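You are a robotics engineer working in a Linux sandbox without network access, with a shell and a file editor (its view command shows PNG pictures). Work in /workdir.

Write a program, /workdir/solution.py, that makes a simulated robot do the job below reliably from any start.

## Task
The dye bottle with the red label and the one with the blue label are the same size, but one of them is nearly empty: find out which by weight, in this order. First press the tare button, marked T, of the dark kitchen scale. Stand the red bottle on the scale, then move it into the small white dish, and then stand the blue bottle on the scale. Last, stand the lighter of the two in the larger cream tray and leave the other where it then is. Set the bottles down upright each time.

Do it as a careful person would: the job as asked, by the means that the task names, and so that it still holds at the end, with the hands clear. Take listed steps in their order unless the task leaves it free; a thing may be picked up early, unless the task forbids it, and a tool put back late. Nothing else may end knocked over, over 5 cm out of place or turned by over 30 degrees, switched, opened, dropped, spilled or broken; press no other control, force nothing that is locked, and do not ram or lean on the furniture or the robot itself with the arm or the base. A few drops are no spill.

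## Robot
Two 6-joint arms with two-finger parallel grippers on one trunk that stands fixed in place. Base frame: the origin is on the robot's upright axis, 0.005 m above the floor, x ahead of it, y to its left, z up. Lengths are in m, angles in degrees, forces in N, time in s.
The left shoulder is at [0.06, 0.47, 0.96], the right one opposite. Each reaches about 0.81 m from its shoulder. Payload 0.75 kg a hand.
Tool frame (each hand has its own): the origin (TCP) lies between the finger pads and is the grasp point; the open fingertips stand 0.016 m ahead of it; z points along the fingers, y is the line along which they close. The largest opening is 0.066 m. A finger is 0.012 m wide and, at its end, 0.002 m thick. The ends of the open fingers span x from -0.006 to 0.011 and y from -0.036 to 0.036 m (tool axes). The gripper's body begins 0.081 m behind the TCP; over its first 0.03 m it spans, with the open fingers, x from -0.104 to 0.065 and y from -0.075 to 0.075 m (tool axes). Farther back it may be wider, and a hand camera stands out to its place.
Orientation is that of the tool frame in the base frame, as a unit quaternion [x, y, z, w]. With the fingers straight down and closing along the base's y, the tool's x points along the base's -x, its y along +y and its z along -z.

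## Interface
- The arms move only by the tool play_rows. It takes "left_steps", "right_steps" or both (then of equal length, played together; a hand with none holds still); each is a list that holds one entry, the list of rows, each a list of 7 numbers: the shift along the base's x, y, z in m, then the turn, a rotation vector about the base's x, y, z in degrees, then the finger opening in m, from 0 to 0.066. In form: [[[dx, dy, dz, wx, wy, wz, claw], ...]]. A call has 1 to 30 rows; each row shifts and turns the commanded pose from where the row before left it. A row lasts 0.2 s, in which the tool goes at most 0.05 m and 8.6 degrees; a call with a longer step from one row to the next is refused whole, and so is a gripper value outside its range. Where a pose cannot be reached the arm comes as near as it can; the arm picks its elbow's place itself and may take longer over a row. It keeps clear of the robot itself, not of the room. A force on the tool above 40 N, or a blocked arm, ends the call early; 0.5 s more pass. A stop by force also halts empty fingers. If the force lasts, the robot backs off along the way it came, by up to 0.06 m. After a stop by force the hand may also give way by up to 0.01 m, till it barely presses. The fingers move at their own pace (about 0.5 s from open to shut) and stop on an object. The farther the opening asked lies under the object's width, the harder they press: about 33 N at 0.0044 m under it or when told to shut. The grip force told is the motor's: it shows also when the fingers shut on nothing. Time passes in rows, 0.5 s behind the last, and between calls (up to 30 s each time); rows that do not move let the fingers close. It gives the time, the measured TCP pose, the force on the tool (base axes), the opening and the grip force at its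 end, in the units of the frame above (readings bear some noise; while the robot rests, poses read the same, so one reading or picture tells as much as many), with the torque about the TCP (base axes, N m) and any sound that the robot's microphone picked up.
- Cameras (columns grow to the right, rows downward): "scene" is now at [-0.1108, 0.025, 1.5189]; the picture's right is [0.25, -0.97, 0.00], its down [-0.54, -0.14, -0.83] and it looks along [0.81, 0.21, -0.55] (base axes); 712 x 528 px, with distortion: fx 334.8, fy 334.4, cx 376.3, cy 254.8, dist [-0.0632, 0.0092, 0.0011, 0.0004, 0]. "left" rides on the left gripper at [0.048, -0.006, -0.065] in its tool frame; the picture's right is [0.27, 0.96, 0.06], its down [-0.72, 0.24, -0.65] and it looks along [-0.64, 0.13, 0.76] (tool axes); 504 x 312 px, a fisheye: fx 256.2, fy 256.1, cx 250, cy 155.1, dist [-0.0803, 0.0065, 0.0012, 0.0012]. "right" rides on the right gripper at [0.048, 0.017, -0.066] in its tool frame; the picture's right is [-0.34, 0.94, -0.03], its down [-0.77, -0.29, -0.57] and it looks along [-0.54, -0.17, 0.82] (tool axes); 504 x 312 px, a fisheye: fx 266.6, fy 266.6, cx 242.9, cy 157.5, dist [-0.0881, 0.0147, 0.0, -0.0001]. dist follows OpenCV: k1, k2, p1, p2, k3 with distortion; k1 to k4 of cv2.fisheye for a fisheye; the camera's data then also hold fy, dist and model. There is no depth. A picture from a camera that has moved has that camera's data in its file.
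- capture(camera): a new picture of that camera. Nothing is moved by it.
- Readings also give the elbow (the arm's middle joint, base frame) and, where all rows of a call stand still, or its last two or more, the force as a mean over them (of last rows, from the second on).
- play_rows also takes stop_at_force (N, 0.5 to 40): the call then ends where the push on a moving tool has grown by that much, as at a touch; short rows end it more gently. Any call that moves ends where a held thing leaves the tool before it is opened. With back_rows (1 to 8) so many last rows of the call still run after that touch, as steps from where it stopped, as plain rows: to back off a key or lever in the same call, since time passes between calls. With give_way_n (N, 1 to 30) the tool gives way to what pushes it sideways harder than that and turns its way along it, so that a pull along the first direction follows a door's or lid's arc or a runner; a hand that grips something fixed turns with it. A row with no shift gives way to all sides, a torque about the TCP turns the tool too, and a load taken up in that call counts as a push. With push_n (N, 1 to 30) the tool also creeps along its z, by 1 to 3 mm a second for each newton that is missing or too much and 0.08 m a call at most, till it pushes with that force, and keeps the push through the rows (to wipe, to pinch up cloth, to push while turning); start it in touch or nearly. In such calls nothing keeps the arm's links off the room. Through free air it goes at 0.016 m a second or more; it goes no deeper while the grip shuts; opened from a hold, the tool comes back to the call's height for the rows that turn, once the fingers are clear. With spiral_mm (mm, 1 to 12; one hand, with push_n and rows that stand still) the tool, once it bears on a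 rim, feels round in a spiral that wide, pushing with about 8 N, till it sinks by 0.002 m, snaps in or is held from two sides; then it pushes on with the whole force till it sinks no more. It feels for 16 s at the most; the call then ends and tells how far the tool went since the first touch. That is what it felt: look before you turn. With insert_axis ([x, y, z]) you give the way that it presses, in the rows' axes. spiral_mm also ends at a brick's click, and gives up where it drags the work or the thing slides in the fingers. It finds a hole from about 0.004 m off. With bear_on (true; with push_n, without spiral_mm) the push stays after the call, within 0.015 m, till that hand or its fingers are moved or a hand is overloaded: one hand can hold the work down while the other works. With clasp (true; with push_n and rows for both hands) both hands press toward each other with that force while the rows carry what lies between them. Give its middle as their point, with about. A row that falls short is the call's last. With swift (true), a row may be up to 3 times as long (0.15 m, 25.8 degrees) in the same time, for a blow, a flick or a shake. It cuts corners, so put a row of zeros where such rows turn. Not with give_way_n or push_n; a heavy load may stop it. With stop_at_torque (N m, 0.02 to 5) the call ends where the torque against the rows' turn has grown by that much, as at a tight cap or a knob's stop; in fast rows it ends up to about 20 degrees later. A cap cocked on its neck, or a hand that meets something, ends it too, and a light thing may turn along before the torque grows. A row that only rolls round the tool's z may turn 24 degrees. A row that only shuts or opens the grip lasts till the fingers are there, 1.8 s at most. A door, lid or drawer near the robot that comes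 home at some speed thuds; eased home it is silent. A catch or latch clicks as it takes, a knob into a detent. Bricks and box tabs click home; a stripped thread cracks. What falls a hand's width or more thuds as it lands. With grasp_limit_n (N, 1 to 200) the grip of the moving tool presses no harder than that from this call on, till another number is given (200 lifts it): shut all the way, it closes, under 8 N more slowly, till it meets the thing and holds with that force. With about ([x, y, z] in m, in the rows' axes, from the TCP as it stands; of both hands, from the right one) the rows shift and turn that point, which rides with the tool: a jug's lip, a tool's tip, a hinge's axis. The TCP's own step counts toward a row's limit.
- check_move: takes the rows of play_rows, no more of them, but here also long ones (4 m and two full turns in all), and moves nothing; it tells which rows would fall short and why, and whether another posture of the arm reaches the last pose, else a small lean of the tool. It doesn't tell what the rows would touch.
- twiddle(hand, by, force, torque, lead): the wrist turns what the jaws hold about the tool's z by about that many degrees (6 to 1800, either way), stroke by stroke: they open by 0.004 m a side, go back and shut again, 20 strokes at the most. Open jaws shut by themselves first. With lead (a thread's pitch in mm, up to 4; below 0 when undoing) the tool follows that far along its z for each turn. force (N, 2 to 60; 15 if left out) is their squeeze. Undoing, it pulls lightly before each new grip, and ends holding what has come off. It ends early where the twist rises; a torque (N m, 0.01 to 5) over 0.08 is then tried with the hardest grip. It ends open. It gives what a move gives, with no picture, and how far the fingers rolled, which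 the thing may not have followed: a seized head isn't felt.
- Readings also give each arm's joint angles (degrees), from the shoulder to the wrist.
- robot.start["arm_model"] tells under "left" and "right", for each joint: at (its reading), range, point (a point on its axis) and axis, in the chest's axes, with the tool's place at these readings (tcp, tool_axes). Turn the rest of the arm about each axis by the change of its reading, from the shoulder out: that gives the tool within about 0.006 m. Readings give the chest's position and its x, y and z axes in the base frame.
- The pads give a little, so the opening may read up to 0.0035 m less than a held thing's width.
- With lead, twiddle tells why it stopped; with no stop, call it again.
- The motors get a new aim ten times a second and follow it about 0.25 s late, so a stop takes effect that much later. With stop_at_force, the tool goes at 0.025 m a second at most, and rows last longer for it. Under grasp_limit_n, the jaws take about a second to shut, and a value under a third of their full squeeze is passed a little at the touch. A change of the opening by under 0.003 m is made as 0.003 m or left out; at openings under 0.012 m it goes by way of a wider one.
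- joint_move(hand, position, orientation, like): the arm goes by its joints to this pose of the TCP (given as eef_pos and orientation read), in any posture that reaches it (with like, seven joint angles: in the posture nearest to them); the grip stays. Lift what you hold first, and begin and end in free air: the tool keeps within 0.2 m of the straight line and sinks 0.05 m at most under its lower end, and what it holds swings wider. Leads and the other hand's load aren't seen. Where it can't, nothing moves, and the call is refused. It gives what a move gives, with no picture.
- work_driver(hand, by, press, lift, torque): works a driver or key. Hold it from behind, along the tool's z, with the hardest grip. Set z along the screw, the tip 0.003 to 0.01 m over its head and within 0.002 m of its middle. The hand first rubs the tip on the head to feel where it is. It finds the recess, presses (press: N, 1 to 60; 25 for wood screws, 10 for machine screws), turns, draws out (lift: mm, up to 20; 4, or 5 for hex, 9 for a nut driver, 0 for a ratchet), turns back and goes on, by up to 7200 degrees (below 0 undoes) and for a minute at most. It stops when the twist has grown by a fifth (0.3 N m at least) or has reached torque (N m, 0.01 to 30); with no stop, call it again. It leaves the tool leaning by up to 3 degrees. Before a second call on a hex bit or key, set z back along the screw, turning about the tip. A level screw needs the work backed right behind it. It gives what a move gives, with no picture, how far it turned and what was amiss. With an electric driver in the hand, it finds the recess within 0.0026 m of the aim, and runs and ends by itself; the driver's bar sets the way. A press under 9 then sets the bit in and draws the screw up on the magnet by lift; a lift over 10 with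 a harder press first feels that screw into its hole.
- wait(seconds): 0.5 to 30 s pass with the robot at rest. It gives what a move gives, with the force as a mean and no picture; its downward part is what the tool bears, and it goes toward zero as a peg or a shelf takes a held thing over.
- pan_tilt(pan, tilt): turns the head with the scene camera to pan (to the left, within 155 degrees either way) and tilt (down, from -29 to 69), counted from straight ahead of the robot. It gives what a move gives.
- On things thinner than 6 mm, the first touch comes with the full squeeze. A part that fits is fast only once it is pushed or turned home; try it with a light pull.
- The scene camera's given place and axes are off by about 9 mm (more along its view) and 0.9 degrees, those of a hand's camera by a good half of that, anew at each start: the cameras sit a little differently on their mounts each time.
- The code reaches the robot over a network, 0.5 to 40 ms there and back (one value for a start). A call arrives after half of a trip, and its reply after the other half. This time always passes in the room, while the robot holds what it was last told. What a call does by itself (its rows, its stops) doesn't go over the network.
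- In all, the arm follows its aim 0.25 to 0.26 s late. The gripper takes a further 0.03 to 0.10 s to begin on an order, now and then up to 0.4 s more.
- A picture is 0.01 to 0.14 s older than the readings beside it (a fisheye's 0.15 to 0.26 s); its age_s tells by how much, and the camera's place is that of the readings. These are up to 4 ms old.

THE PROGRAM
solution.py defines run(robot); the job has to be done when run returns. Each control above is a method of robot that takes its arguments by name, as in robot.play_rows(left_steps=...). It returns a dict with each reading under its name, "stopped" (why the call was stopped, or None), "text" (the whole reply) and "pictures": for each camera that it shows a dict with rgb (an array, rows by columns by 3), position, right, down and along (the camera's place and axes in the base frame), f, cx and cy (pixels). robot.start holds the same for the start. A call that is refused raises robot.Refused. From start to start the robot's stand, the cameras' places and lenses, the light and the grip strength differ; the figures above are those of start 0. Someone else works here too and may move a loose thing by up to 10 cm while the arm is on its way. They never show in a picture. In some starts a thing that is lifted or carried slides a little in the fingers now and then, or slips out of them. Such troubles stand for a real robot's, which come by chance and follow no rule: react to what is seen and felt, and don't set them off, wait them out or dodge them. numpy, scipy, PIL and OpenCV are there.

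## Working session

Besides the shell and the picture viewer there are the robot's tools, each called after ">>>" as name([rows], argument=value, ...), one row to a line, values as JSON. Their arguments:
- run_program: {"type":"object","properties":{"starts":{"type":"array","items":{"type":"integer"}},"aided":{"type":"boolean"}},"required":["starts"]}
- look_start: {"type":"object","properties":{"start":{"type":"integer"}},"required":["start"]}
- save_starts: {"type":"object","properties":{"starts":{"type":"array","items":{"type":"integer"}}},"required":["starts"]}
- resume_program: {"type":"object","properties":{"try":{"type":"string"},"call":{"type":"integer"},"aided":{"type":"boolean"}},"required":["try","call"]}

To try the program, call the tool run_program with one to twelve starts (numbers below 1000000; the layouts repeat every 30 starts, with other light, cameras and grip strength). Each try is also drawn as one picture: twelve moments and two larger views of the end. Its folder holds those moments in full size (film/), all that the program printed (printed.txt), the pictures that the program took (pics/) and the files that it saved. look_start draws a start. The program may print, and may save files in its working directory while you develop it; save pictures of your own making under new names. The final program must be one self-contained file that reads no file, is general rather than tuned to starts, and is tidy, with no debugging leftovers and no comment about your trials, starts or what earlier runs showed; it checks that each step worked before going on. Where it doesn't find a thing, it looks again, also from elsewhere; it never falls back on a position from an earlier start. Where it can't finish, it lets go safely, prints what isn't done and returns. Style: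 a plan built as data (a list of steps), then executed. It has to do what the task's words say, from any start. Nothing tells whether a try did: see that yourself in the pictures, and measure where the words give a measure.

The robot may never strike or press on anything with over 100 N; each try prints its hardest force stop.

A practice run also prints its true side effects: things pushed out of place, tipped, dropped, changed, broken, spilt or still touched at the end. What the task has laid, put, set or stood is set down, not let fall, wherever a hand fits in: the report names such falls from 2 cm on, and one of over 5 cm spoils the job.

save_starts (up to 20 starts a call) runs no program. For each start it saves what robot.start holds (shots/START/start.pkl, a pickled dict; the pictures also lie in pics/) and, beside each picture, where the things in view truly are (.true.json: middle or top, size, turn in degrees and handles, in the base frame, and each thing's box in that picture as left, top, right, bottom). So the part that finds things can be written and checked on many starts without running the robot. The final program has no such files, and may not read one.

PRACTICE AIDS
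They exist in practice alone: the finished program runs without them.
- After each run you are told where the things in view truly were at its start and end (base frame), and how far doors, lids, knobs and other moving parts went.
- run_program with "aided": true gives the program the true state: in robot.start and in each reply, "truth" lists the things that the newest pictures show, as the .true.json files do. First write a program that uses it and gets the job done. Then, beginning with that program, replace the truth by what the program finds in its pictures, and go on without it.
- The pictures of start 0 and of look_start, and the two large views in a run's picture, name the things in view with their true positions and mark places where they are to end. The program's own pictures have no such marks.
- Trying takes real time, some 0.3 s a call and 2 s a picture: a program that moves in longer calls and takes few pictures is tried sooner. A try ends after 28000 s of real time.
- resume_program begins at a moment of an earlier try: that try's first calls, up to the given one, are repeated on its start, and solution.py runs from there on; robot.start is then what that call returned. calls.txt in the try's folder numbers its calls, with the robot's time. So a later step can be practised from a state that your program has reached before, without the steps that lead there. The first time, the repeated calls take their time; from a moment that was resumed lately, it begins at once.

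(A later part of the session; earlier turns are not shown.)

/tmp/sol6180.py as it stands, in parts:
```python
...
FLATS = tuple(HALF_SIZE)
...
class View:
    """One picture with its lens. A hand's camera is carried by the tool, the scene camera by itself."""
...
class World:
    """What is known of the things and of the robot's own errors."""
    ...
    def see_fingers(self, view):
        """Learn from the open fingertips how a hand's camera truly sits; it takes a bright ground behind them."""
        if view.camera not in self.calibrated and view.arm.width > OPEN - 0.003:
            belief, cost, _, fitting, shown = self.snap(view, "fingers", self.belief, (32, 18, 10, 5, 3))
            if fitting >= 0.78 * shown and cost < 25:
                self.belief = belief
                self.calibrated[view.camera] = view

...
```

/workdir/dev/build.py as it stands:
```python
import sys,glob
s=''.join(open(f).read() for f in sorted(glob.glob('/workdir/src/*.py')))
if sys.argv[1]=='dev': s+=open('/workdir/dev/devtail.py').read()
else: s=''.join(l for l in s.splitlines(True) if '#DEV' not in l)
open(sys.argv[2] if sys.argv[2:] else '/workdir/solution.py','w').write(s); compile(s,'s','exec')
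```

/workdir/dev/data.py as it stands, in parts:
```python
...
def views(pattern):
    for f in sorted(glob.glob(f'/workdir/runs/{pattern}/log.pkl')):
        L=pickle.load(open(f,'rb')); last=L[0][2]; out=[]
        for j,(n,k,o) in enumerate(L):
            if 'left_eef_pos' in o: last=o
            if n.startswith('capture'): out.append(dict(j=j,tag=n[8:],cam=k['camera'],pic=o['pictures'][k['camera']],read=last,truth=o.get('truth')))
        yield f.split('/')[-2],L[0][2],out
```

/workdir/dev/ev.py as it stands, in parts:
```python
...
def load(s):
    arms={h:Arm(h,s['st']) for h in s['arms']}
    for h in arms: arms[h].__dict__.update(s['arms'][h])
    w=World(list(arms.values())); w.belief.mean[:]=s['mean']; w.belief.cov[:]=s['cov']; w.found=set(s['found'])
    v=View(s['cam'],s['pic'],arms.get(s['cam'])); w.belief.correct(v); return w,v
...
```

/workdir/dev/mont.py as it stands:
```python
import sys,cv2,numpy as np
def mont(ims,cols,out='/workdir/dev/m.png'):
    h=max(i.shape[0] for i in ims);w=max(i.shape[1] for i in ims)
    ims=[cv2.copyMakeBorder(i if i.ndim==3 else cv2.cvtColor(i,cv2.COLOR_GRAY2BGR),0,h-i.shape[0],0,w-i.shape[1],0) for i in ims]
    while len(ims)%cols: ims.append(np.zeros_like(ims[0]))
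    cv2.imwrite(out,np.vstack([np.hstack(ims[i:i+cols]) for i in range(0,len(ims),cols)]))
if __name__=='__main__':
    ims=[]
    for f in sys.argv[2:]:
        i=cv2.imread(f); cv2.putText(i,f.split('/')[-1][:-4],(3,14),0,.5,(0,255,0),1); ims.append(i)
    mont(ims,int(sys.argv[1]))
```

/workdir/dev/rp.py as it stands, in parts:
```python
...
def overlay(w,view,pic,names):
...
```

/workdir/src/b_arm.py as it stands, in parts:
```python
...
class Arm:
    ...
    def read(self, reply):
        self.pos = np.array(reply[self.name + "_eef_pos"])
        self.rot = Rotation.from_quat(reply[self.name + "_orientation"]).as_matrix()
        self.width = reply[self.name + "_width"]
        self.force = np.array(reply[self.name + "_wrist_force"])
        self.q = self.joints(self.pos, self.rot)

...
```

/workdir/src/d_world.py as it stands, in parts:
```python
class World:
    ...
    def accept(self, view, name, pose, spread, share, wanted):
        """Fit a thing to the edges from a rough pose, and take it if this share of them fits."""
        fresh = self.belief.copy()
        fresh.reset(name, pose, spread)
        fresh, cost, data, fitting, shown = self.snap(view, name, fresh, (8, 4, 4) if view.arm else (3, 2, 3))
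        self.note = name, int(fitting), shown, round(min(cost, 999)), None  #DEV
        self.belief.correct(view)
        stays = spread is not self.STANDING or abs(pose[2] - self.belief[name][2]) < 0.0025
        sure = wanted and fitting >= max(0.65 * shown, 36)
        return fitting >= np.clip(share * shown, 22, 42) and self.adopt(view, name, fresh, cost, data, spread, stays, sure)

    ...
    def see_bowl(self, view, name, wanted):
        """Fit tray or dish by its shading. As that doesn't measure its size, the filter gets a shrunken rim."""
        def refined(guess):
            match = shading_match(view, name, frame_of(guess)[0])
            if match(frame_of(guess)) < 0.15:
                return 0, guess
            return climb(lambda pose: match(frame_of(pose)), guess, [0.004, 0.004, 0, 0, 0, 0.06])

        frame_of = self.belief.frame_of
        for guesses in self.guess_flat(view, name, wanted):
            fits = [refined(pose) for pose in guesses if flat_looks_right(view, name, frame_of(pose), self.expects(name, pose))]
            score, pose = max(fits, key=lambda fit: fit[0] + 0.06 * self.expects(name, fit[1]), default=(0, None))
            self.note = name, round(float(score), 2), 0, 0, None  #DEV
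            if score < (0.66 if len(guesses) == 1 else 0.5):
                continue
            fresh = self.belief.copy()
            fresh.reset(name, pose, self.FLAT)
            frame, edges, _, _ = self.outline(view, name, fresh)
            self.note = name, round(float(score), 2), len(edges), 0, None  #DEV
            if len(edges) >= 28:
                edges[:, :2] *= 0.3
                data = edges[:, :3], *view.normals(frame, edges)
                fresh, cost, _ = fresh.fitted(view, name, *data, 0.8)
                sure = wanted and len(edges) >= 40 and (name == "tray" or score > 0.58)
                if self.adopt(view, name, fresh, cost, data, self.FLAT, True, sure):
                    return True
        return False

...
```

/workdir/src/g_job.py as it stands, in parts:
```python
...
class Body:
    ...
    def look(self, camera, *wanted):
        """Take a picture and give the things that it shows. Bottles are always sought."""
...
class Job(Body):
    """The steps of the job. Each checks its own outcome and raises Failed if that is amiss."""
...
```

View /workdir/runs/018_start64/film.png

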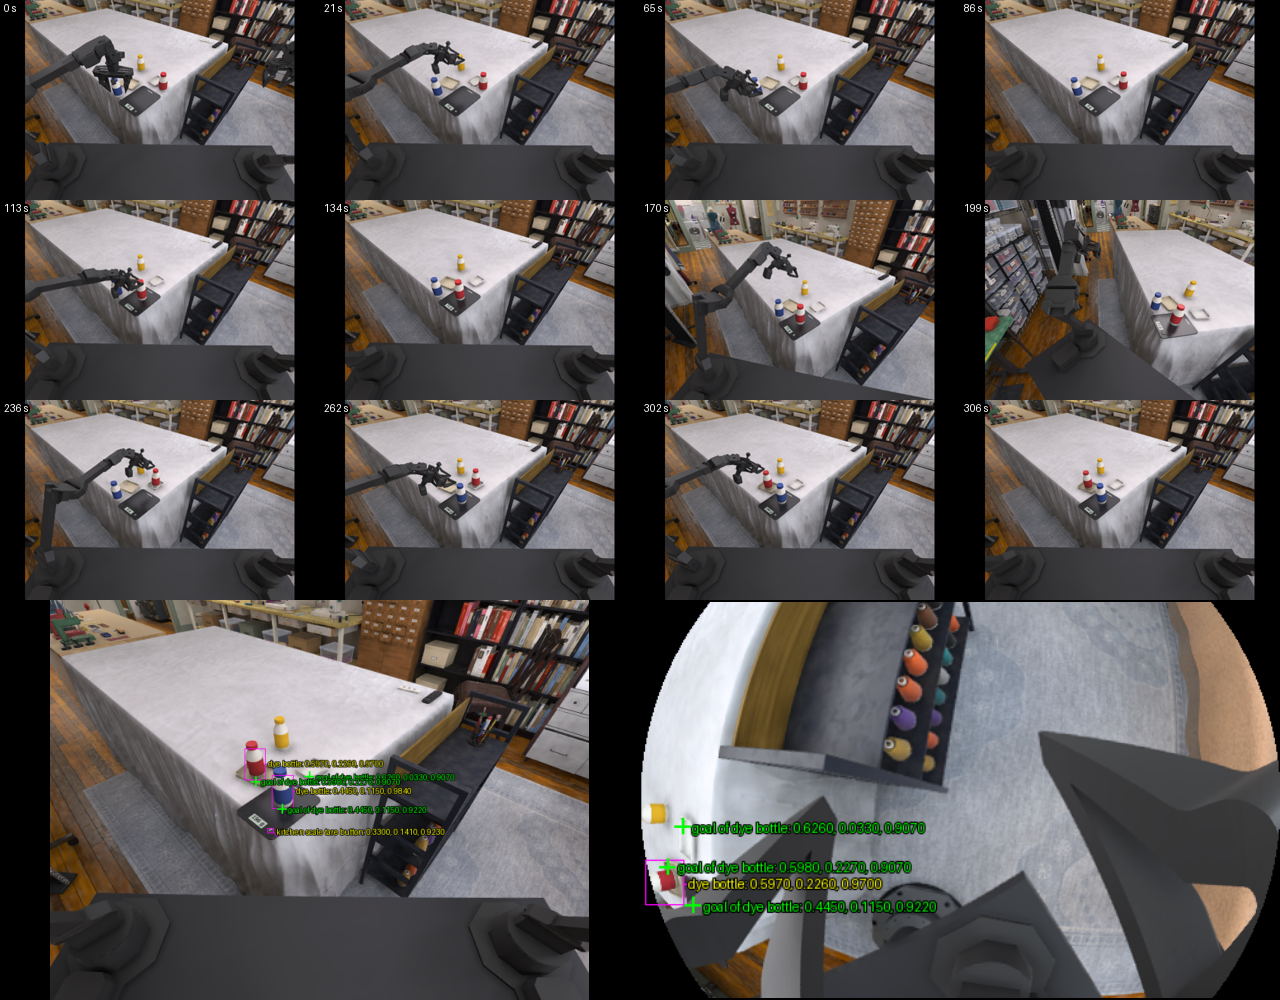

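```bash
cd /workdir && cat dev/rp.py; grep -n "^def \|^class \|    def " src/c_vision.py; sed -n '/^def search_flat/,/^def bottle_match/p' src/c_vision.py | head -150
```

```text
# replay a try's log through the current program (moves are ignored: logged replies are fed in order)
import os,sys; sys.path.insert(0,'/workdir/dev')
_f=f'/tmp/sol{os.getpid()}.py'; os.system('python3 /workdir/dev/build.py dev '+_f); exec(compile(open(_f).read(),_f,'exec'))
from mont import mont
def overlay(w,view,pic,names):
    im=pic['rgb'][:,:,::-1].copy(); w.belief.correct(view)
    im=cv2.resize(im,None,fx=2,fy=2)
    for n in list(w.found)+['fingers']*bool(view.arm):
        w.mask(view,'scale' if n=='fingers' else n); f,e,_,_=w.outline(view,n,w.belief)
        for u in view.project(carry(f,e[:,:3])): cv2.circle(im,tuple((u*2+.5).round().astype(int)),1,(0,255,0) if n in names else (0,128,255),-1)
    if not view.arm:
        u=np.clip((view.project(w.place('scale')+[.08,0,.04])*2).astype(int),[504,312],[920,744]); im=im[u[1]-312:u[1]+312,u[0]-504:u[0]+504].copy()
    return im
def replay(run,upto=999,show=()):
    L=pickle.load(open(f'/workdir/runs/{run}/log.pkl','rb'))
    class R: start=L[0][2]
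    job=Job(R); w=job.world; k=0; ims=[]
    for n,a,o in L[1:]:
        _truth[:]=o.get('truth') or []; _t[0]=o.get('time_s',_t[0])
        if 'left_eef_pos' in o:
            for arm in job.arms.values():
                was=arm.width; g={b:w.grip(b,w.tool(arm)) for b in w.bottles()}; arm.read(o)
                if was>.045 and .026<arm.width<.045 and g:
                    b=min(g,key=lambda b:norm(g[b][0])); w.held[b]=g[b][0]*[1,0,1],g[b][1]; holder=arm
                if w.held and arm is holder and not .026<arm.width<.045: job.let_fall(arm)
        if n.startswith('capture'):
            c=a['camera']; R.capture=lambda **kw:o
            if c!='scene':
                for b in w.held: w.ride(b,holder)
            print(k,end=''); seen=job.look(c,*FLATS)
            for b in w.held:
                if b in seen: w.held[b]=w.grip(b,w.tool(holder))
            if k in show: ims.append(overlay(w,job.views[c],o['pictures'][c],seen))
            k+=1
            if k>upto: break
    if ims: mont(ims,min(2,len(ims)))
    return job
_acc=World.accept
def acc(self,view,name,pose,*a,**k):
    r=_acc(self,view,name,pose,*a,**k)
    if name in os.environ.get('DBG',''): print('    ',view.camera,r,self.note,(pose*[1000,1000,1000,57,57,57]).round(),round(getattr(self,'score',0),2) if name in BOTTLES else '')
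    return r
World.accept=acc
_flr=flat_looks_right
def flat_looks_right(view,name,frame,expected):
    r=_flr(view,name,frame,expected)
    if not r and name in os.environ.get('DBG',''): print('     looks wrong',name,(frame[0]*1000).round(),round(heading(frame[1][:,0])*57.3),expected)
    return r
if __name__=='__main__':
    show=list(map(int,sys.argv[2:])); replay(sys.argv[1],max(show or [999]),show)
6:def samples(points, tangent, outward):
10:def stroke(start, end, outward, count):
16:def sides(half, corner):
23:def flat_edges(name, eye):
37:def finger_edges(width):
41:        def at(x, y, z):
49:def finger_corners(width, side):
61:def bottle_parts(eye):
67:def bottle_edges(eye):
91:def sample(image, pixels):
96:class View:
99:    def __init__(self, camera, picture, arm=None):
130:    def correct(self, mount_error, carrier_error):
135:    def project(self, points):
152:    def rays(self, pixels):
158:    def point_at(self, pixel, height):
165:    def blobs(self, colour):
171:    def paint(self, image, points, value, border=0):
177:    def draw_bottle(self, frame):
184:    def normals(self, frame, edges):
191:    def trace(self, image, frame, edges, window, contrast):
197:        def profile(shift):
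209:def search_flat(view, name, table, middle, radius, expected=None):
253:def flat_looks_right(view, name, frame, expected):
255:    def patch(image, middle, half):
269:def shading_match(view, name, middle):
282:    def within(distance):
285:    def match(frame):
288:        def crossing(height):
315:def bottle_match(view, name, frame):
331:def climb(score, guess, steps):
349:class Belief:
352:    def __init__(self, names, mean=None, cov=None):
357:    def __getitem__(self, name):
360:    def copy(self):
363:    def reset(self, name, mean, spread):
367:    def fade(self, name, keep, spread):
374:    def loosen(self, name, spread):
378:    def table(self):
381:    def frame_of(self, pose):
384:    def frame(self, name):
387:    def tool_error(self, hand):
390:    def correct(self, view):
393:    def fitted(self, view, name, points, pixels, normals, tolerance):
404:        def misses(change):
def search_flat(view, name, table, middle, radius, expected=None):
    """The poses of a flat thing that best suit the edges of the picture as laid out on the table."""
    cell = 0.002 if radius < 0.4 else 0.0035
    count = int((radius + norm(HALF_SIZE[name])) / cell)
    axis = np.arange(-count, count + 1) * cell
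    grid = np.stack(np.broadcast_arrays(axis[None, :], axis[:, None], 0.0), -1)
    pixels = view.project(grid + [middle[0], middle[1], table + FLAT_HEIGHT])
    plan = np.dstack([np.log(cv2.GaussianBlur(sample(view.grey, pixels), (0, 0), 0.6) + 20),
                      cv2.erode(sample(view.clear, pixels), np.ones((3, 3), np.uint8)),
                      sample(view.clear * view.coloured.get(name, False), pixels)])
    span = int(radius / cell) - 1
    inside = np.s_[count - span:count + span + 1, count - span:count + span + 1]
    distance = norm(grid[inside], axis=-1)
    folds, slop, inset = (1, 4, 0.8) if name == "scale" else (2, 0, 0)
    peaks = []
    for yaw in (expected or 0) + np.arange(-180 // folds, 180 // folds, 3) * DEGREE:
        grey, known, colour = cv2.split(cv2.warpAffine(
            plan, cv2.getRotationMatrix2D((count, count), yaw / DEGREE, 1), plan.shape[:2]))
        edges = flat_edges(name, (view.pos - [middle[0], middle[1], table]) @ turn(UP * yaw))
        answers = {}
        score = np.zeros(distance.shape, np.float32)
        for edge in edges:
            dx, dy = int(edge[6]), int(edge[7])
            if (dx, dy) not in answers:
                before, behind = (np.roll(grey, (way * dy, way * dx), (0, 1)) for way in (-2, 2))
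                step = 4 * (grey - before) if name == "scale" else 7 * (2 * grey - before - behind)
                step = np.where(known > 0.5, np.clip(step, -0.3, 1), 0.3)
                answers[dx, dy] = (step + cv2.dilate(step, np.ones((1 + slop * abs(dy), 1 + slop * abs(dx))))) / 2
            x, y = np.round(edge[:2] / cell - inset * edge[6:8]).astype(int) + count
            score += answers[dx, dy][y - span:y + span + 1, x - span:x + span + 1]
        colour = cv2.blur(colour, tuple(int(2 * half / cell) for half in HALF_SIZE[name]))[inside]
        score = score / len(edges) + 0.3 * colour - (distance > radius)
        if expected is not None:
            turned = np.sin((yaw - expected) * folds / 2) * 2 / folds
            score += 0.06 * np.exp(-0.5 * ((distance / 0.015)**2 + (turned / 0.15)**2))
        peak = np.unravel_index(np.argmax(score), score.shape)
        peaks.append((score[peak], np.r_[(turn(UP * yaw) @ grid[inside][peak])[:2] + middle[:2], 0, 0, 0, yaw]))
    poses = []
    for _, pose in sorted(peaks, key=lambda peak: -peak[0]):
        if all(norm((pose - other)[:2]) > 0.015 or np.cos((pose - other)[5] * folds) < 0 for other in poses):
            poses.append(pose)
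    return poses[:4]


def flat_looks_right(view, name, frame, expected):
    """Whether the thing's face has its colours. Where it is not expected, much of the face has to show."""
    def patch(image, middle, half):
        points = middle + [(x * half[0], y * half[1], 0) for x, y in itertools.product(np.linspace(-0.85, 0.85, 9), repeat=2)]
        pixels = view.project(carry(frame, points))
        return sample(image.astype(np.float32), pixels)[sample(view.clear, pixels) > 0]

    if name == "scale":
        display, pan = patch(view.grey, DISPLAY, DISPLAY_HALF), patch(view.grey, PAN, (0.08, 0.09))
        return expected or min(len(display), len(pan)) > 25 and np.percentile(display, 70) > 1.2 * np.median(pan)
    cream, white = (patch(view.coloured[colour], UP * FLAT_HEIGHT, HALF_SIZE[name]) for colour in ("tray", "dish"))
    if (cream.sum() > len(cream) / 2) != (name == "tray"):
        return False
    return expected or len(cream) > 25 and np.mean(cream + white) > 0.3


def shading_match(view, name, middle):
    """A measure, from 0 to 1, of how well the faces and shadows of tray or dish explain the picture, whatever
    the light. It is given as a function of the thing's frame, which has to be near this middle."""
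    outline = np.clip(view.project(middle + ring(norm(HALF_SIZE[name]) + 0.025, 0.008)), 0, view.grey.shape[::-1])
    pixel_size = norm(middle - view.pos) / view.focal[0]
    stride = max(1, 0.0016 / pixel_size)
    pixels = np.dstack(np.meshgrid(*map(np.arange, outline.min(0) // 1, outline.max(0) + 4 * stride, [stride] * 2)))
    rays = view.rays(pixels)
    slopes = rays / np.maximum(-rays[..., 2:], 0.05)
    grey = cv2.GaussianBlur(sample(view.grey + view.tint["yellow"] * (name == "tray") * 0.8, pixels), (0, 0), 0.8)
    clear = cv2.erode(sample(view.clear, pixels), np.ones((3, 3), np.uint8)) > 0
    weight = (cv2.GaussianBlur(np.sum(np.square(np.gradient(grey)), 0) * clear, (0, 0), 5) + 0.5)**-0.5

    def within(distance):
        return np.clip(0.5 - distance / (1.3 * stride * pixel_size), 0, 1)

    def match(frame):
        eye, ways = (view.pos - frame[0]) @ frame[1], slopes @ frame[1]

        def crossing(height):
            """How far outside the walls each ray is at this height, and how much they face along x there."""
            x, y = (abs(eye[k] + ways[..., k] * (eye[2] - height)) - HALF_SIZE[name][k] + CORNER[name] for k in (0, 1))
            inside, x, y = np.minimum(np.maximum(x, y), 0), np.maximum(x, 0), np.maximum(y, 0)
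            return np.hypot(x, y) + inside - CORNER[name], x / (x + y + 1e-6)

        (top, top_x), (base, base_x), (foot, _) = map(crossing, (0.0175, 0.0055, 0.0025))
        body, opening = within(top), within(top + WALL)
        floor, outer = opening * within(base + WALL), (1 - body) * within(np.minimum(foot, crossing(0.009)[0]))
        inner, table = opening - floor, 1 - body - outer
        shades = [table, floor, inner, outer, inner * base_x + outer * top_x, inner * (1 - base_x) + outer * (1 - top_x),
                  inner * np.clip(top / (top - base - 1e-6), 0, 1) + outer * np.clip(top / (top - foot + 1e-6), 0, 1),
                  table * np.exp(-abs(foot) / 0.01), floor * np.exp(-abs(base) / 0.01)]
        layers = np.dstack([cv2.GaussianBlur(np.float32(shade), (0, 0), 1.1) for shade in shades] + [-grey])
        used = (clear & (np.minimum(foot, top) < 0.012) & (np.maximum(base, top) > -0.015))[1:, 1:]
        steps = np.concatenate([(layers[1:, 1:] - other)[used] * weight[1:, 1:, None][used]
                                for other in (layers[:-1, 1:], layers[1:, :-1])])
        if len(steps) < 500:
            return 0.0
        model, seen = np.float64(steps[:, :-1]), steps[:, -1]
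        root = np.linalg.cholesky(model.T @ model + 0.001 * np.eye(len(shades)))
        depths = nnls(root.T, np.linalg.solve(root, model.T @ seen))[0]
        return seen @ model @ depths / (seen @ seen + 1)

    return match


def bottle_match(view, name, frame):
```

```bash
cd /workdir && cat > dev/rq.py <<'E'
# replay from a given time with a fresh world:  rq.py RUN t0 t1
import sys; sys.path.insert(0,'/workdir/dev')
import rp; from rp import *
run,t0,t1=sys.argv[1],float(sys.argv[2]),float(sys.argv[3])
L=pickle.load(open(f'/workdir/runs/{run}/log.pkl','rb'))
class R: start=L[0][2]
job=Job(R); w=job.world; ims=[]
_c=rp.climb
def cl(score,guess,steps):
    r=_c(score,guess,steps)
    if steps[5]==0.06 and steps[2]==0: print('      bowl',round(r[0],2),(r[1]*[1e3,1e3,0,0,0,57]).round()[[0,1,5]])
    return r
rp.climb=cl
_sb=World.see_bowl
def sb(self,view,name,wanted):
    r=_sb(self,view,name,wanted); print('    ',r,self.note); return r
World.see_bowl=sb
for n,a,o in L[1:]:
    rp._truth[:]=o.get('truth') or []; rp._t[0]=o.get('time_s',rp._t[0])
    if 'left_eef_pos' in o:
        for arm in job.arms.values(): arm.read(o)
    if n.startswith('capture'):
        c=a['camera']; R.capture=lambda **kw:o
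        if rp._t[0]<t0:
            if c!='scene': w.see_fingers(View(c,o['pictures'][c],job.arms[c]))
        elif rp._t[0]<=t1:
            seen=job.look(c,*FLATS); ims.append(overlay(w,job.views[c],o['pictures'][c],seen))
mont(ims[-6:],2)
E
DBG=tray OMP_NUM_THREADS=1 python3 dev/rq.py 018_start64 138 174 | cut -c1-160
```

```text
    new place scene ('scale', 76, 80, 2, None)
    new place scene ('red', 107, 107, 6, None)
    new place scene ('blue', 108, 108, 4, None)
    new place scene ('yellow', 108, 108, 7, None)
      bowl 0.81 [613. 223. -29.]
      bowl 0.49 [608. 243.  61.]
     False ('tray', 0.81, 36, 0, None)
      bowl 0.76 [639.  27. -45.]
      bowl 0.18 [431. 283.  19.]
    new place scene ('dish', 0.76, 56, 0, None)
     True ('dish', 0.76, 56, 0, None)
 look 139s scene  S no-tray D[13,-6,8] R B[14,-3,9] Y 
      bowl 0.77 [600. 228. -30.]
     looks wrong tray [ 552. -128.  910.] -39 False
     looks wrong tray [645.  30. 910.] 45 False
     False ('tray', 0.77, 26, 0, None)
      bowl 0.81 [627.  34. -46.]
     True ('dish', 0.81, 46, 0, 0)
 look 144s left  S[2,2,6] no-tray D[1,1,6] B[1,2,7] Y[2,1,8] [2, -2, 0, 1, -1, 4]
      bowl 0.81 [599. 229. -30.]
     looks wrong tray [529. -84. 910.] 45 False
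     looks wrong tray [ 527. -105.  910.] -45 False
     False ('tray', 0.81, 26, 0, None)
      bowl 0.8 [627.  36. -45.]
     True ('dish', 0.8, 56, 0, 0)
 look 147s left  S[1,4,6] no-tray D[1,3,6] R[1,3,7] B[0,4,7] Y[1,4,7] [2, -4, 0, 0, -2, 4]
      bowl 0.75 [597. 228. -30.]
     looks wrong tray [ 546. -129.  909.] -42 False
     looks wrong tray [ 527. -113.  909.] -45 False
     False ('tray', 0.75, 37, 0, None)
      bowl 0.79 [624.  35. -45.]
     True ('dish', 0.79, 56, 0, 0)
 look 158s left  S[0,3,5] no-tray D[-1,2,5] R[-1,3,6] [4, 0, 2, 1, 0, 3]
      bowl 0.77 [598. 230. -30.]
     looks wrong tray [ 559. -135.  910.] -42 False
     looks wrong tray [ 557. -114.  910.] 45 False
     False ('tray', 0.77, 25, 0, None)
      bowl 0.82 [626.  36. -45.]
     True ('dish', 0.82, 56, 0, 1)
 look 170s left  S[-1,3,6] no-tray D[-1,3,6] R[-1,3,6] B[-1,3,6] Y[-1,3,7] [2, -2, -1, 1, -2, 3]
      bowl 0.79 [598. 229. -30.]
     looks wrong tray [506. -91. 910.] -45 False
     looks wrong tray [528. -92. 910.] 48 False
      bowl 0.27 [602. 209.  61.]
     False ('tray', 0.79, 26, 0, None)
      bowl 0.8 [625.  36. -45.]
     True ('dish', 0.8, 56, 0, 0)
 look 173s left  S[-1,4,6] no-tray D[-1,3,6] R[-1,3,7] B[-1,4,6] Y[-1,3,7] [2, -2, -1, 0, -2, 4]
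```

View /workdir/dev/m.png

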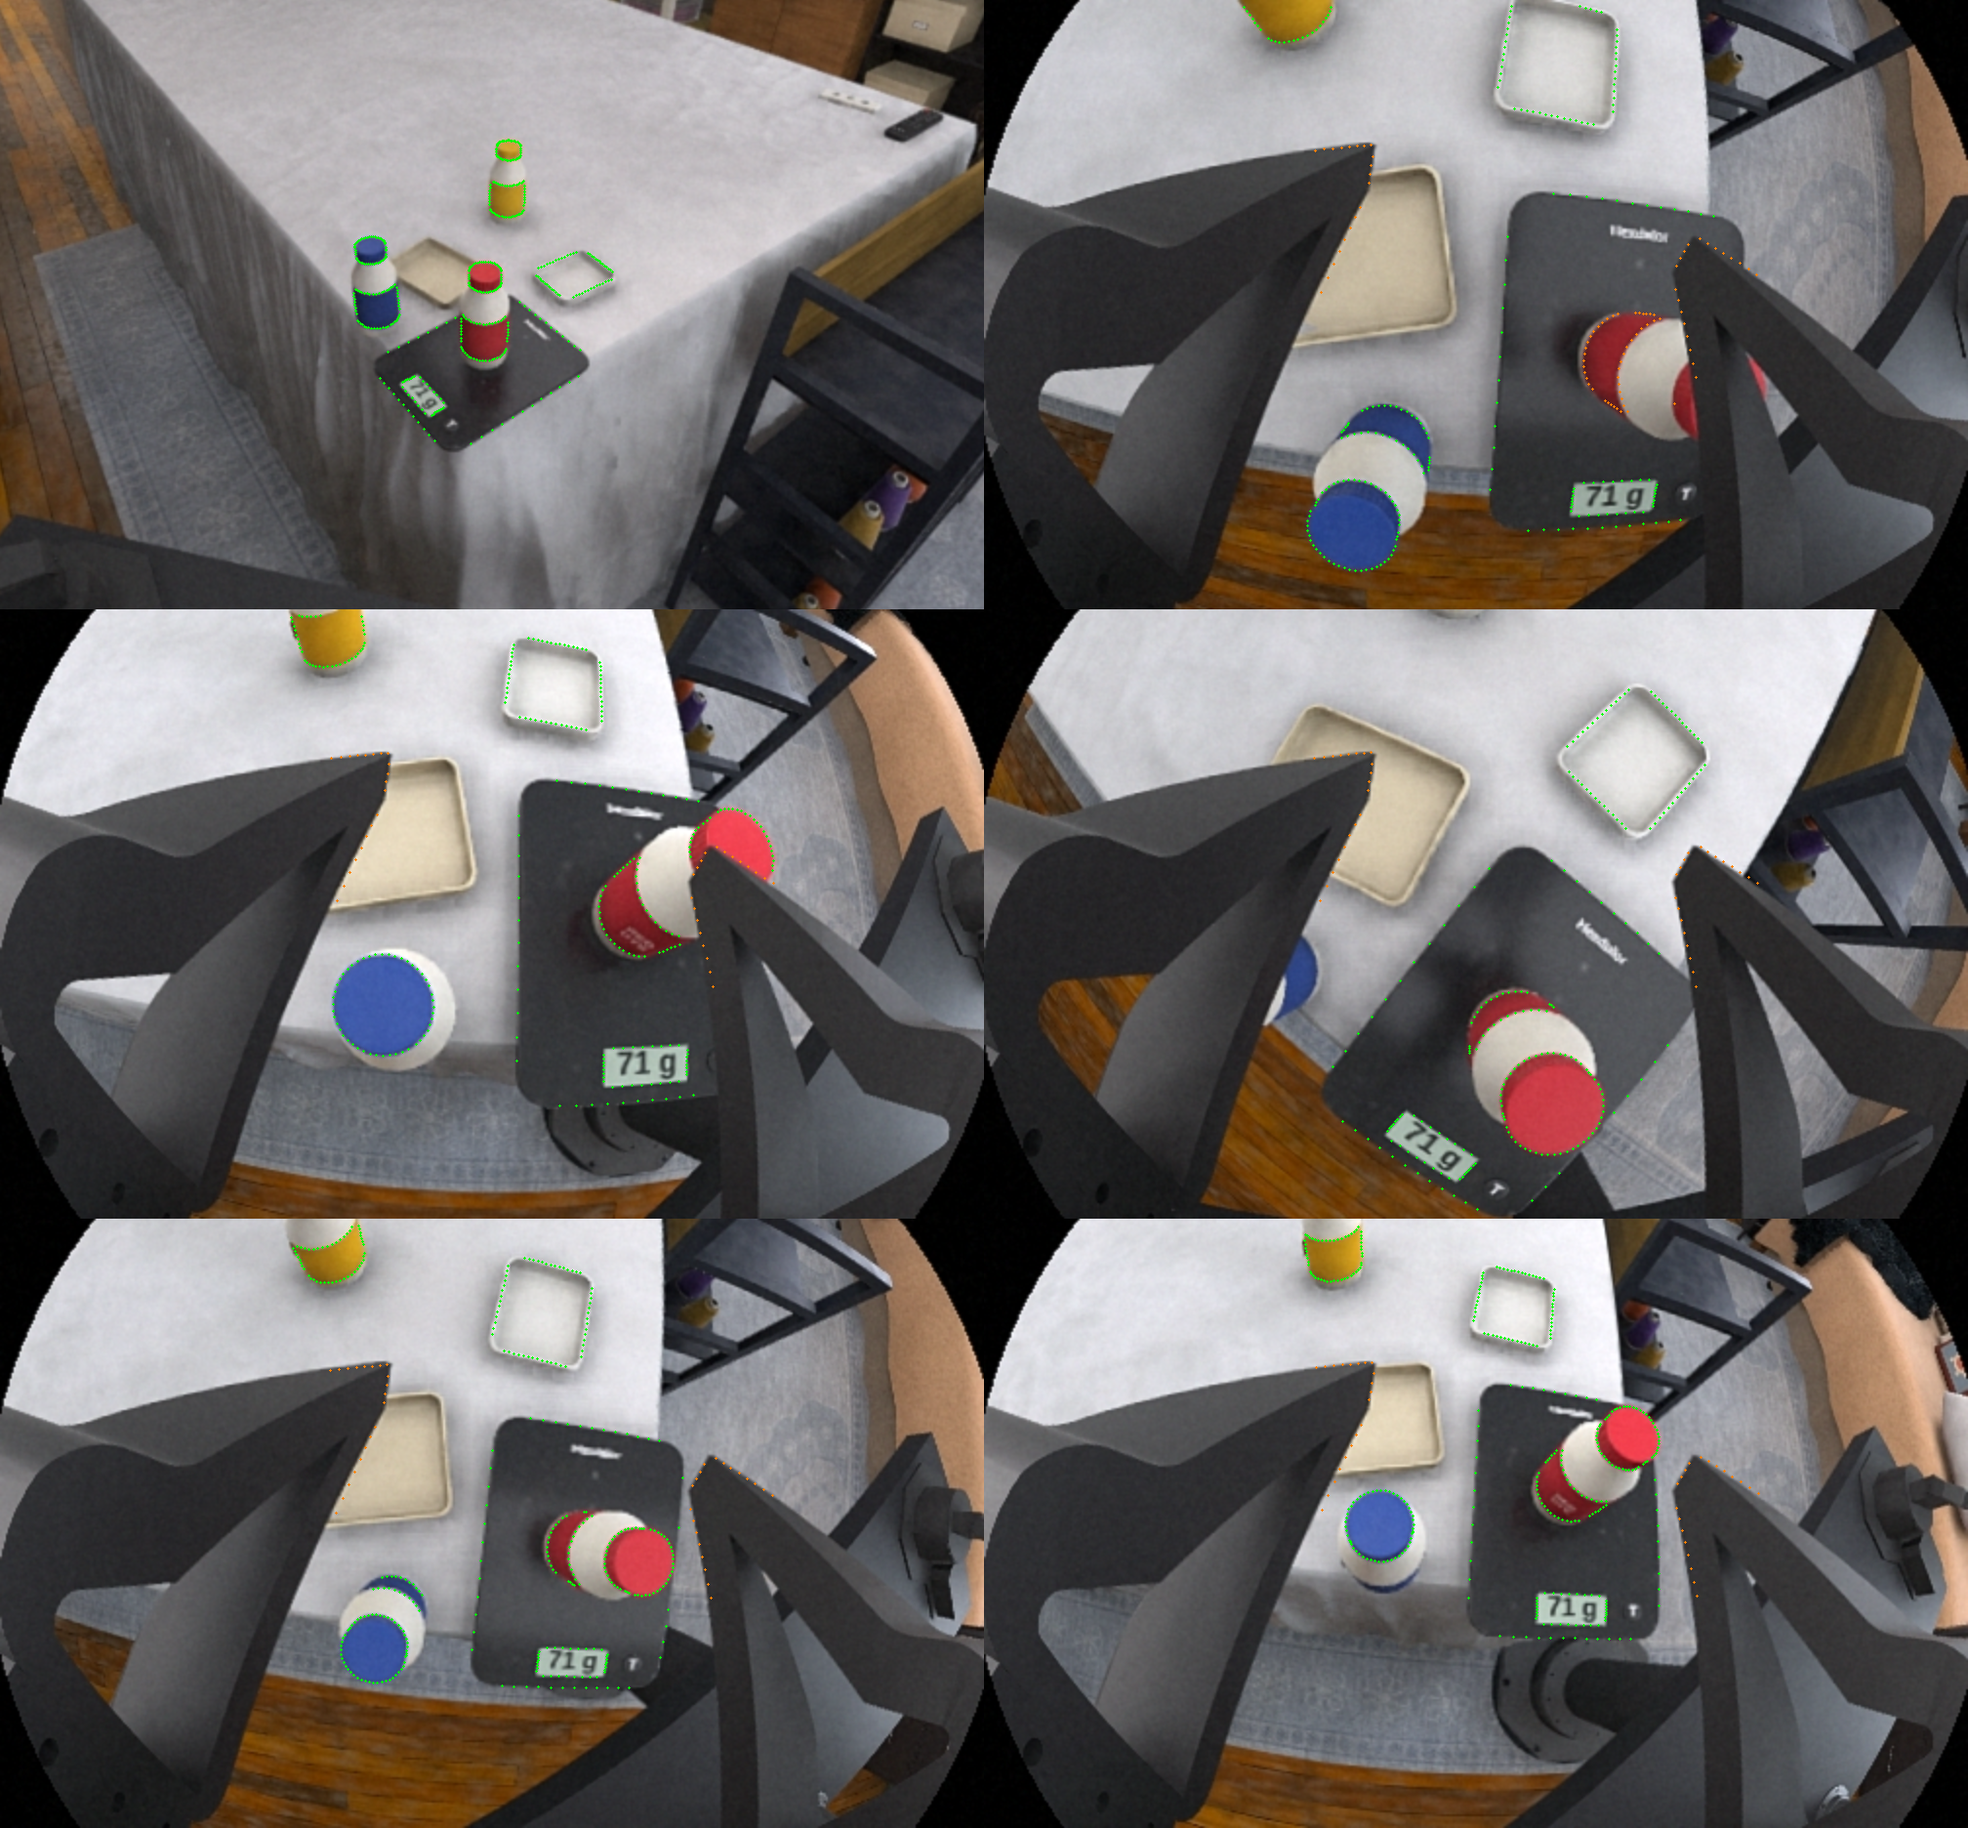

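```bash
cd /workdir && cat dev/ev.py; cat dev/evl.py; ls runs | tr '\n' ' '
```

```text
import sys; sys.path.insert(0,'/workdir/dev')
from rp import *
import rp,multiprocessing
rp.debug=lambda *a:None
S=pickle.load(open('/tmp/set_shots.pkl','rb'))+pickle.load(open('/tmp/set_runs.pkl','rb'))
def load(s):
    arms={h:Arm(h,s['st']) for h in s['arms']}
    for h in arms: arms[h].__dict__.update(s['arms'][h])
    w=World(list(arms.values())); w.belief.mean[:]=s['mean']; w.belief.cov[:]=s['cov']; w.found=set(s['found'])
    v=View(s['cam'],s['pic'],arms.get(s['cam'])); w.belief.correct(v); return w,v
def one(i):
    s=S[i]; out=[]; rng=np.random.default_rng(i)
    for n in('tray','dish'):
        if n not in s['F']: continue
        for mode in('wide','near'):
            w,v=load(s); w.mask(v,n); w.belief.reset(n,s['F'][n],World.FLAT); vis=len(w.outline(v,n,w.belief)[1])
            if mode=='near': w.belief[n][:]+=rng.normal(size=6)*[.005,.005,0,0,0,.03]; w.found.add(n)
            ok=w.see_bowl(v,n,True); e=w.belief[n]-s['F'][n]
            out.append((i,s['cam']=='scene',n,mode,vis,ok,e[0]*1000,e[1]*1000,(e[5]/DEGREE+90)%180-90,getattr(w,'note',None)))
    return out
if __name__=='__main__':
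    cv2.setNumThreads(1); t=time.time()
    R=sum(multiprocessing.Pool(2).map(one,range(0,len(S),int(os.environ.get('STEP',1))),4),[]); pickle.dump(R,open('/tmp/ev.pkl','wb'))
    if os.environ.get('SHORT'):
        o=f"{os.environ.get('P',''):32}"
        for sc,n in itertools.product((True,False),('tray','dish')):
            r=[x for x in R if x[1:3]==(sc,n)]; v=[x for x in r if x[4]>=(44 if x[3]=='wide' else 32)]; e=np.array([x[6:8] for x in r if x[5]]); d=norm(e,axis=1)
            o+=f"| {'sh'[not sc]}{n[0]} M{sum(not x[5] for x in v)}/{len(v)} >4:{sum(d>4)} >7:{sum(d>7)} {np.median(d):.1f} b{np.median(e,0)[0]:.1f} "
        print(o); sys.exit()
    for sc,n,mode in itertools.product((True,False),('tray','dish'),('wide','near')):
        r=[x for x in R if x[1:4]==(sc,n,mode)]; v=[x for x in r if x[4]>=(44 if mode=='wide' else 32)]; ok=[x for x in r if x[5]]; e=np.array([x[6:8] for x in ok]); d=norm(e,axis=1)
        print('scene' if sc else 'hand ',n,mode,f'vis {len(v)} missed {sum(not x[5] for x in v)} | found {len(ok)} >3mm {sum(d>3)} >5mm {sum(d>5)} med {np.median(d):.1f} bias {np.median(e,0)}',[(x[0],round(k)) for x,k in zip(ok,d) if k>5][:8],'M',[x[0] for x in v if not x[5]][:6])
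    print(round(time.time()-t))
import pickle,numpy as np
R=pickle.load(open('/tmp/ev.pkl','rb'))
for n in('tray','dish'):
  for m in('wide','near'):
    print(n,m,' '.join(f"{x[0]}{'hs'[x[1]]}:v{x[4]}({x[6]:.0f},{x[7]:.0f},{x[8]:.0f})R{x[9][1]}/{x[9][2]}" for x in R if x[2:4]==(n,m) and x[5] and np.hypot(x[6],x[7])>5))
    print('    missed',' '.join(f"{x[0]}{'hs'[x[1]]}:v{x[4]}R{x[9][1]}/{x[9][2]}" for x in R if x[2:4]==(n,m) and not x[5] and x[4]>=(44 if m=='wide' else 32)))
for n in('tray','dish'):
  for sc in (1,0): print(n,sc,np.percentile([x[9][1] for x in R if x[2]==n and x[1]==sc and x[5] and np.hypot(x[6],x[7])<5],[0,2,10,50,90]).round(2))
002_start18 004_start0 005_start0 005_start1 006_start2 007_start3 007_start4 008_start12 008_start26 008_start28 008_start29 008_start4 008_start5 008_start7 008_start8 009_start0 009_start1 010_start1 010_start13 010_start18 010_start26 011_start1 011_start13 011_start18 011_start26 012_start11 012_start18 012_start21 012_start23 015_start18 015_start36 015_start39 015_start40 015_start44 015_start45 015_start46 015_start47 015_start49 015_start50 016_start40 016_start45 016_start51 016_start52 016_start53 016_start54 016_start55 016_start56 016_start57 016_start58 017_start45 018_start45 018_start53 018_start59 018_start60 018_start61 018_start62 018_start64 018_start66 
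```

```bash
cd /workdir && ls -la /tmp/set_*.pkl && cp src/d_world.py /tmp/d_world.bak && python3 - <<'E'
f='/workdir/src/d_world.py'; s=open(f).read()
s=s.replace('if len(edges) >= 28:','if len(edges) >= 20:').replace('sure = wanted and len(edges) >= 40 and (name == "tray" or score > 0.58)','sure = wanted')
open(f,'w').write(s)
E
OMP_NUM_THREADS=1 timeout 560 python3 dev/ev.py | cut -c1-220; cp /tmp/d_world.bak src/d_world.py
python3 - <<'E'
import pickle,numpy as np
R=[x for x in pickle.load(open('/tmp/ev.pkl','rb')) if x[5] and x[3]=='wide']
for n in('tray','dish'):
  for lo,hi in((20,24),(24,28),(28,34),(34,40),(40,99)):
    r=[x for x in R if x[2]==n and lo<=x[9][2]<hi]
    g=[x[9][1] for x in r if np.hypot(x[6],x[7])<6]
    print(n,lo,len(g),np.percentile(g or [0],[10,30,50]).round(2),'bad',sorted([(x[9][1],round(np.hypot(x[6],x[7]))) for x in r if np.hypot(x[6],x[7])>=6])[::-1][:8])
E
```

```text
-rw-r--r-- 1 agent agent 267314963 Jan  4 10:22 /tmp/set_runs.pkl
-rw-r--r-- 1 agent agent  95260180 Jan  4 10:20 /tmp/set_shots.pkl
scene tray wide vis 110 missed 0 | found 196 >3mm 9 >5mm 5 med 1.1 bias [0.1 0.3] [(106, 22), (349, 18), (354, 18), (355, 21), (357, 6)] M []
scene tray near vis 170 missed 0 | found 206 >3mm 7 >5mm 3 med 1.2 bias [0.1 0.4] [(68, 11), (106, 22), (349, 19)] M []
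scene dish wide vis 65 missed 0 | found 148 >3mm 10 >5mm 5 med 1.4 bias [ 0.3 -0. ] [(69, 13), (149, 5), (251, 7), (254, 8), (335, 7)] M []
scene dish near vis 148 missed 0 | found 202 >3mm 18 >5mm 7 med 1.5 bias [0.4 0.3] [(13, 66), (63, 5), (251, 6), (293, 132), (297, 155), (301, 134), (335, 7)] M []
hand  tray wide vis 32 missed 0 | found 86 >3mm 4 >5mm 1 med 0.9 bias [0.  0.1] [(317, 7)] M []
hand  tray near vis 61 missed 1 | found 91 >3mm 5 >5mm 2 med 1.0 bias [0.2 0.2] [(181, 23), (317, 5)] M [300]
hand  dish wide vis 20 missed 0 | found 52 >3mm 10 >5mm 5 med 1.4 bias [0.2 0.2] [(90, 168), (97, 170), (120, 311), (203, 133), (204, 127)] M []
hand  dish near vis 50 missed 0 | found 78 >3mm 19 >5mm 5 med 1.8 bias [0.5 0.2] [(90, 162), (97, 166), (203, 130), (204, 129), (279, 5)] M []
255
tray 20 7 [0.73 0.79 0.79] bad [(0.84, 18)]
tray 24 17 [0.62 0.74 0.78] bad []
tray 28 36 [0.68 0.71 0.78] bad [(0.7, 6), (0.67, 21), (0.67, 18), (0.59, 7), (0.51, 22)]
tray 34 46 [0.65 0.68 0.72] bad []
tray 40 170 [0.62 0.68 0.71] bad []
dish 20 3 [0.74 0.75 0.76] bad [(0.79, 168), (0.7, 127), (0.62, 170)]
dish 24 6 [0.68 0.72 0.76] bad [(0.68, 7), (0.52, 133), (0.5, 311)]
dish 28 33 [0.65 0.69 0.72] bad [(0.72, 13)]
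dish 34 38 [0.65 0.72 0.76] bad [(0.67, 7), (0.64, 8)]
dish 40 111 [0.7  0.75 0.77] bad []
```

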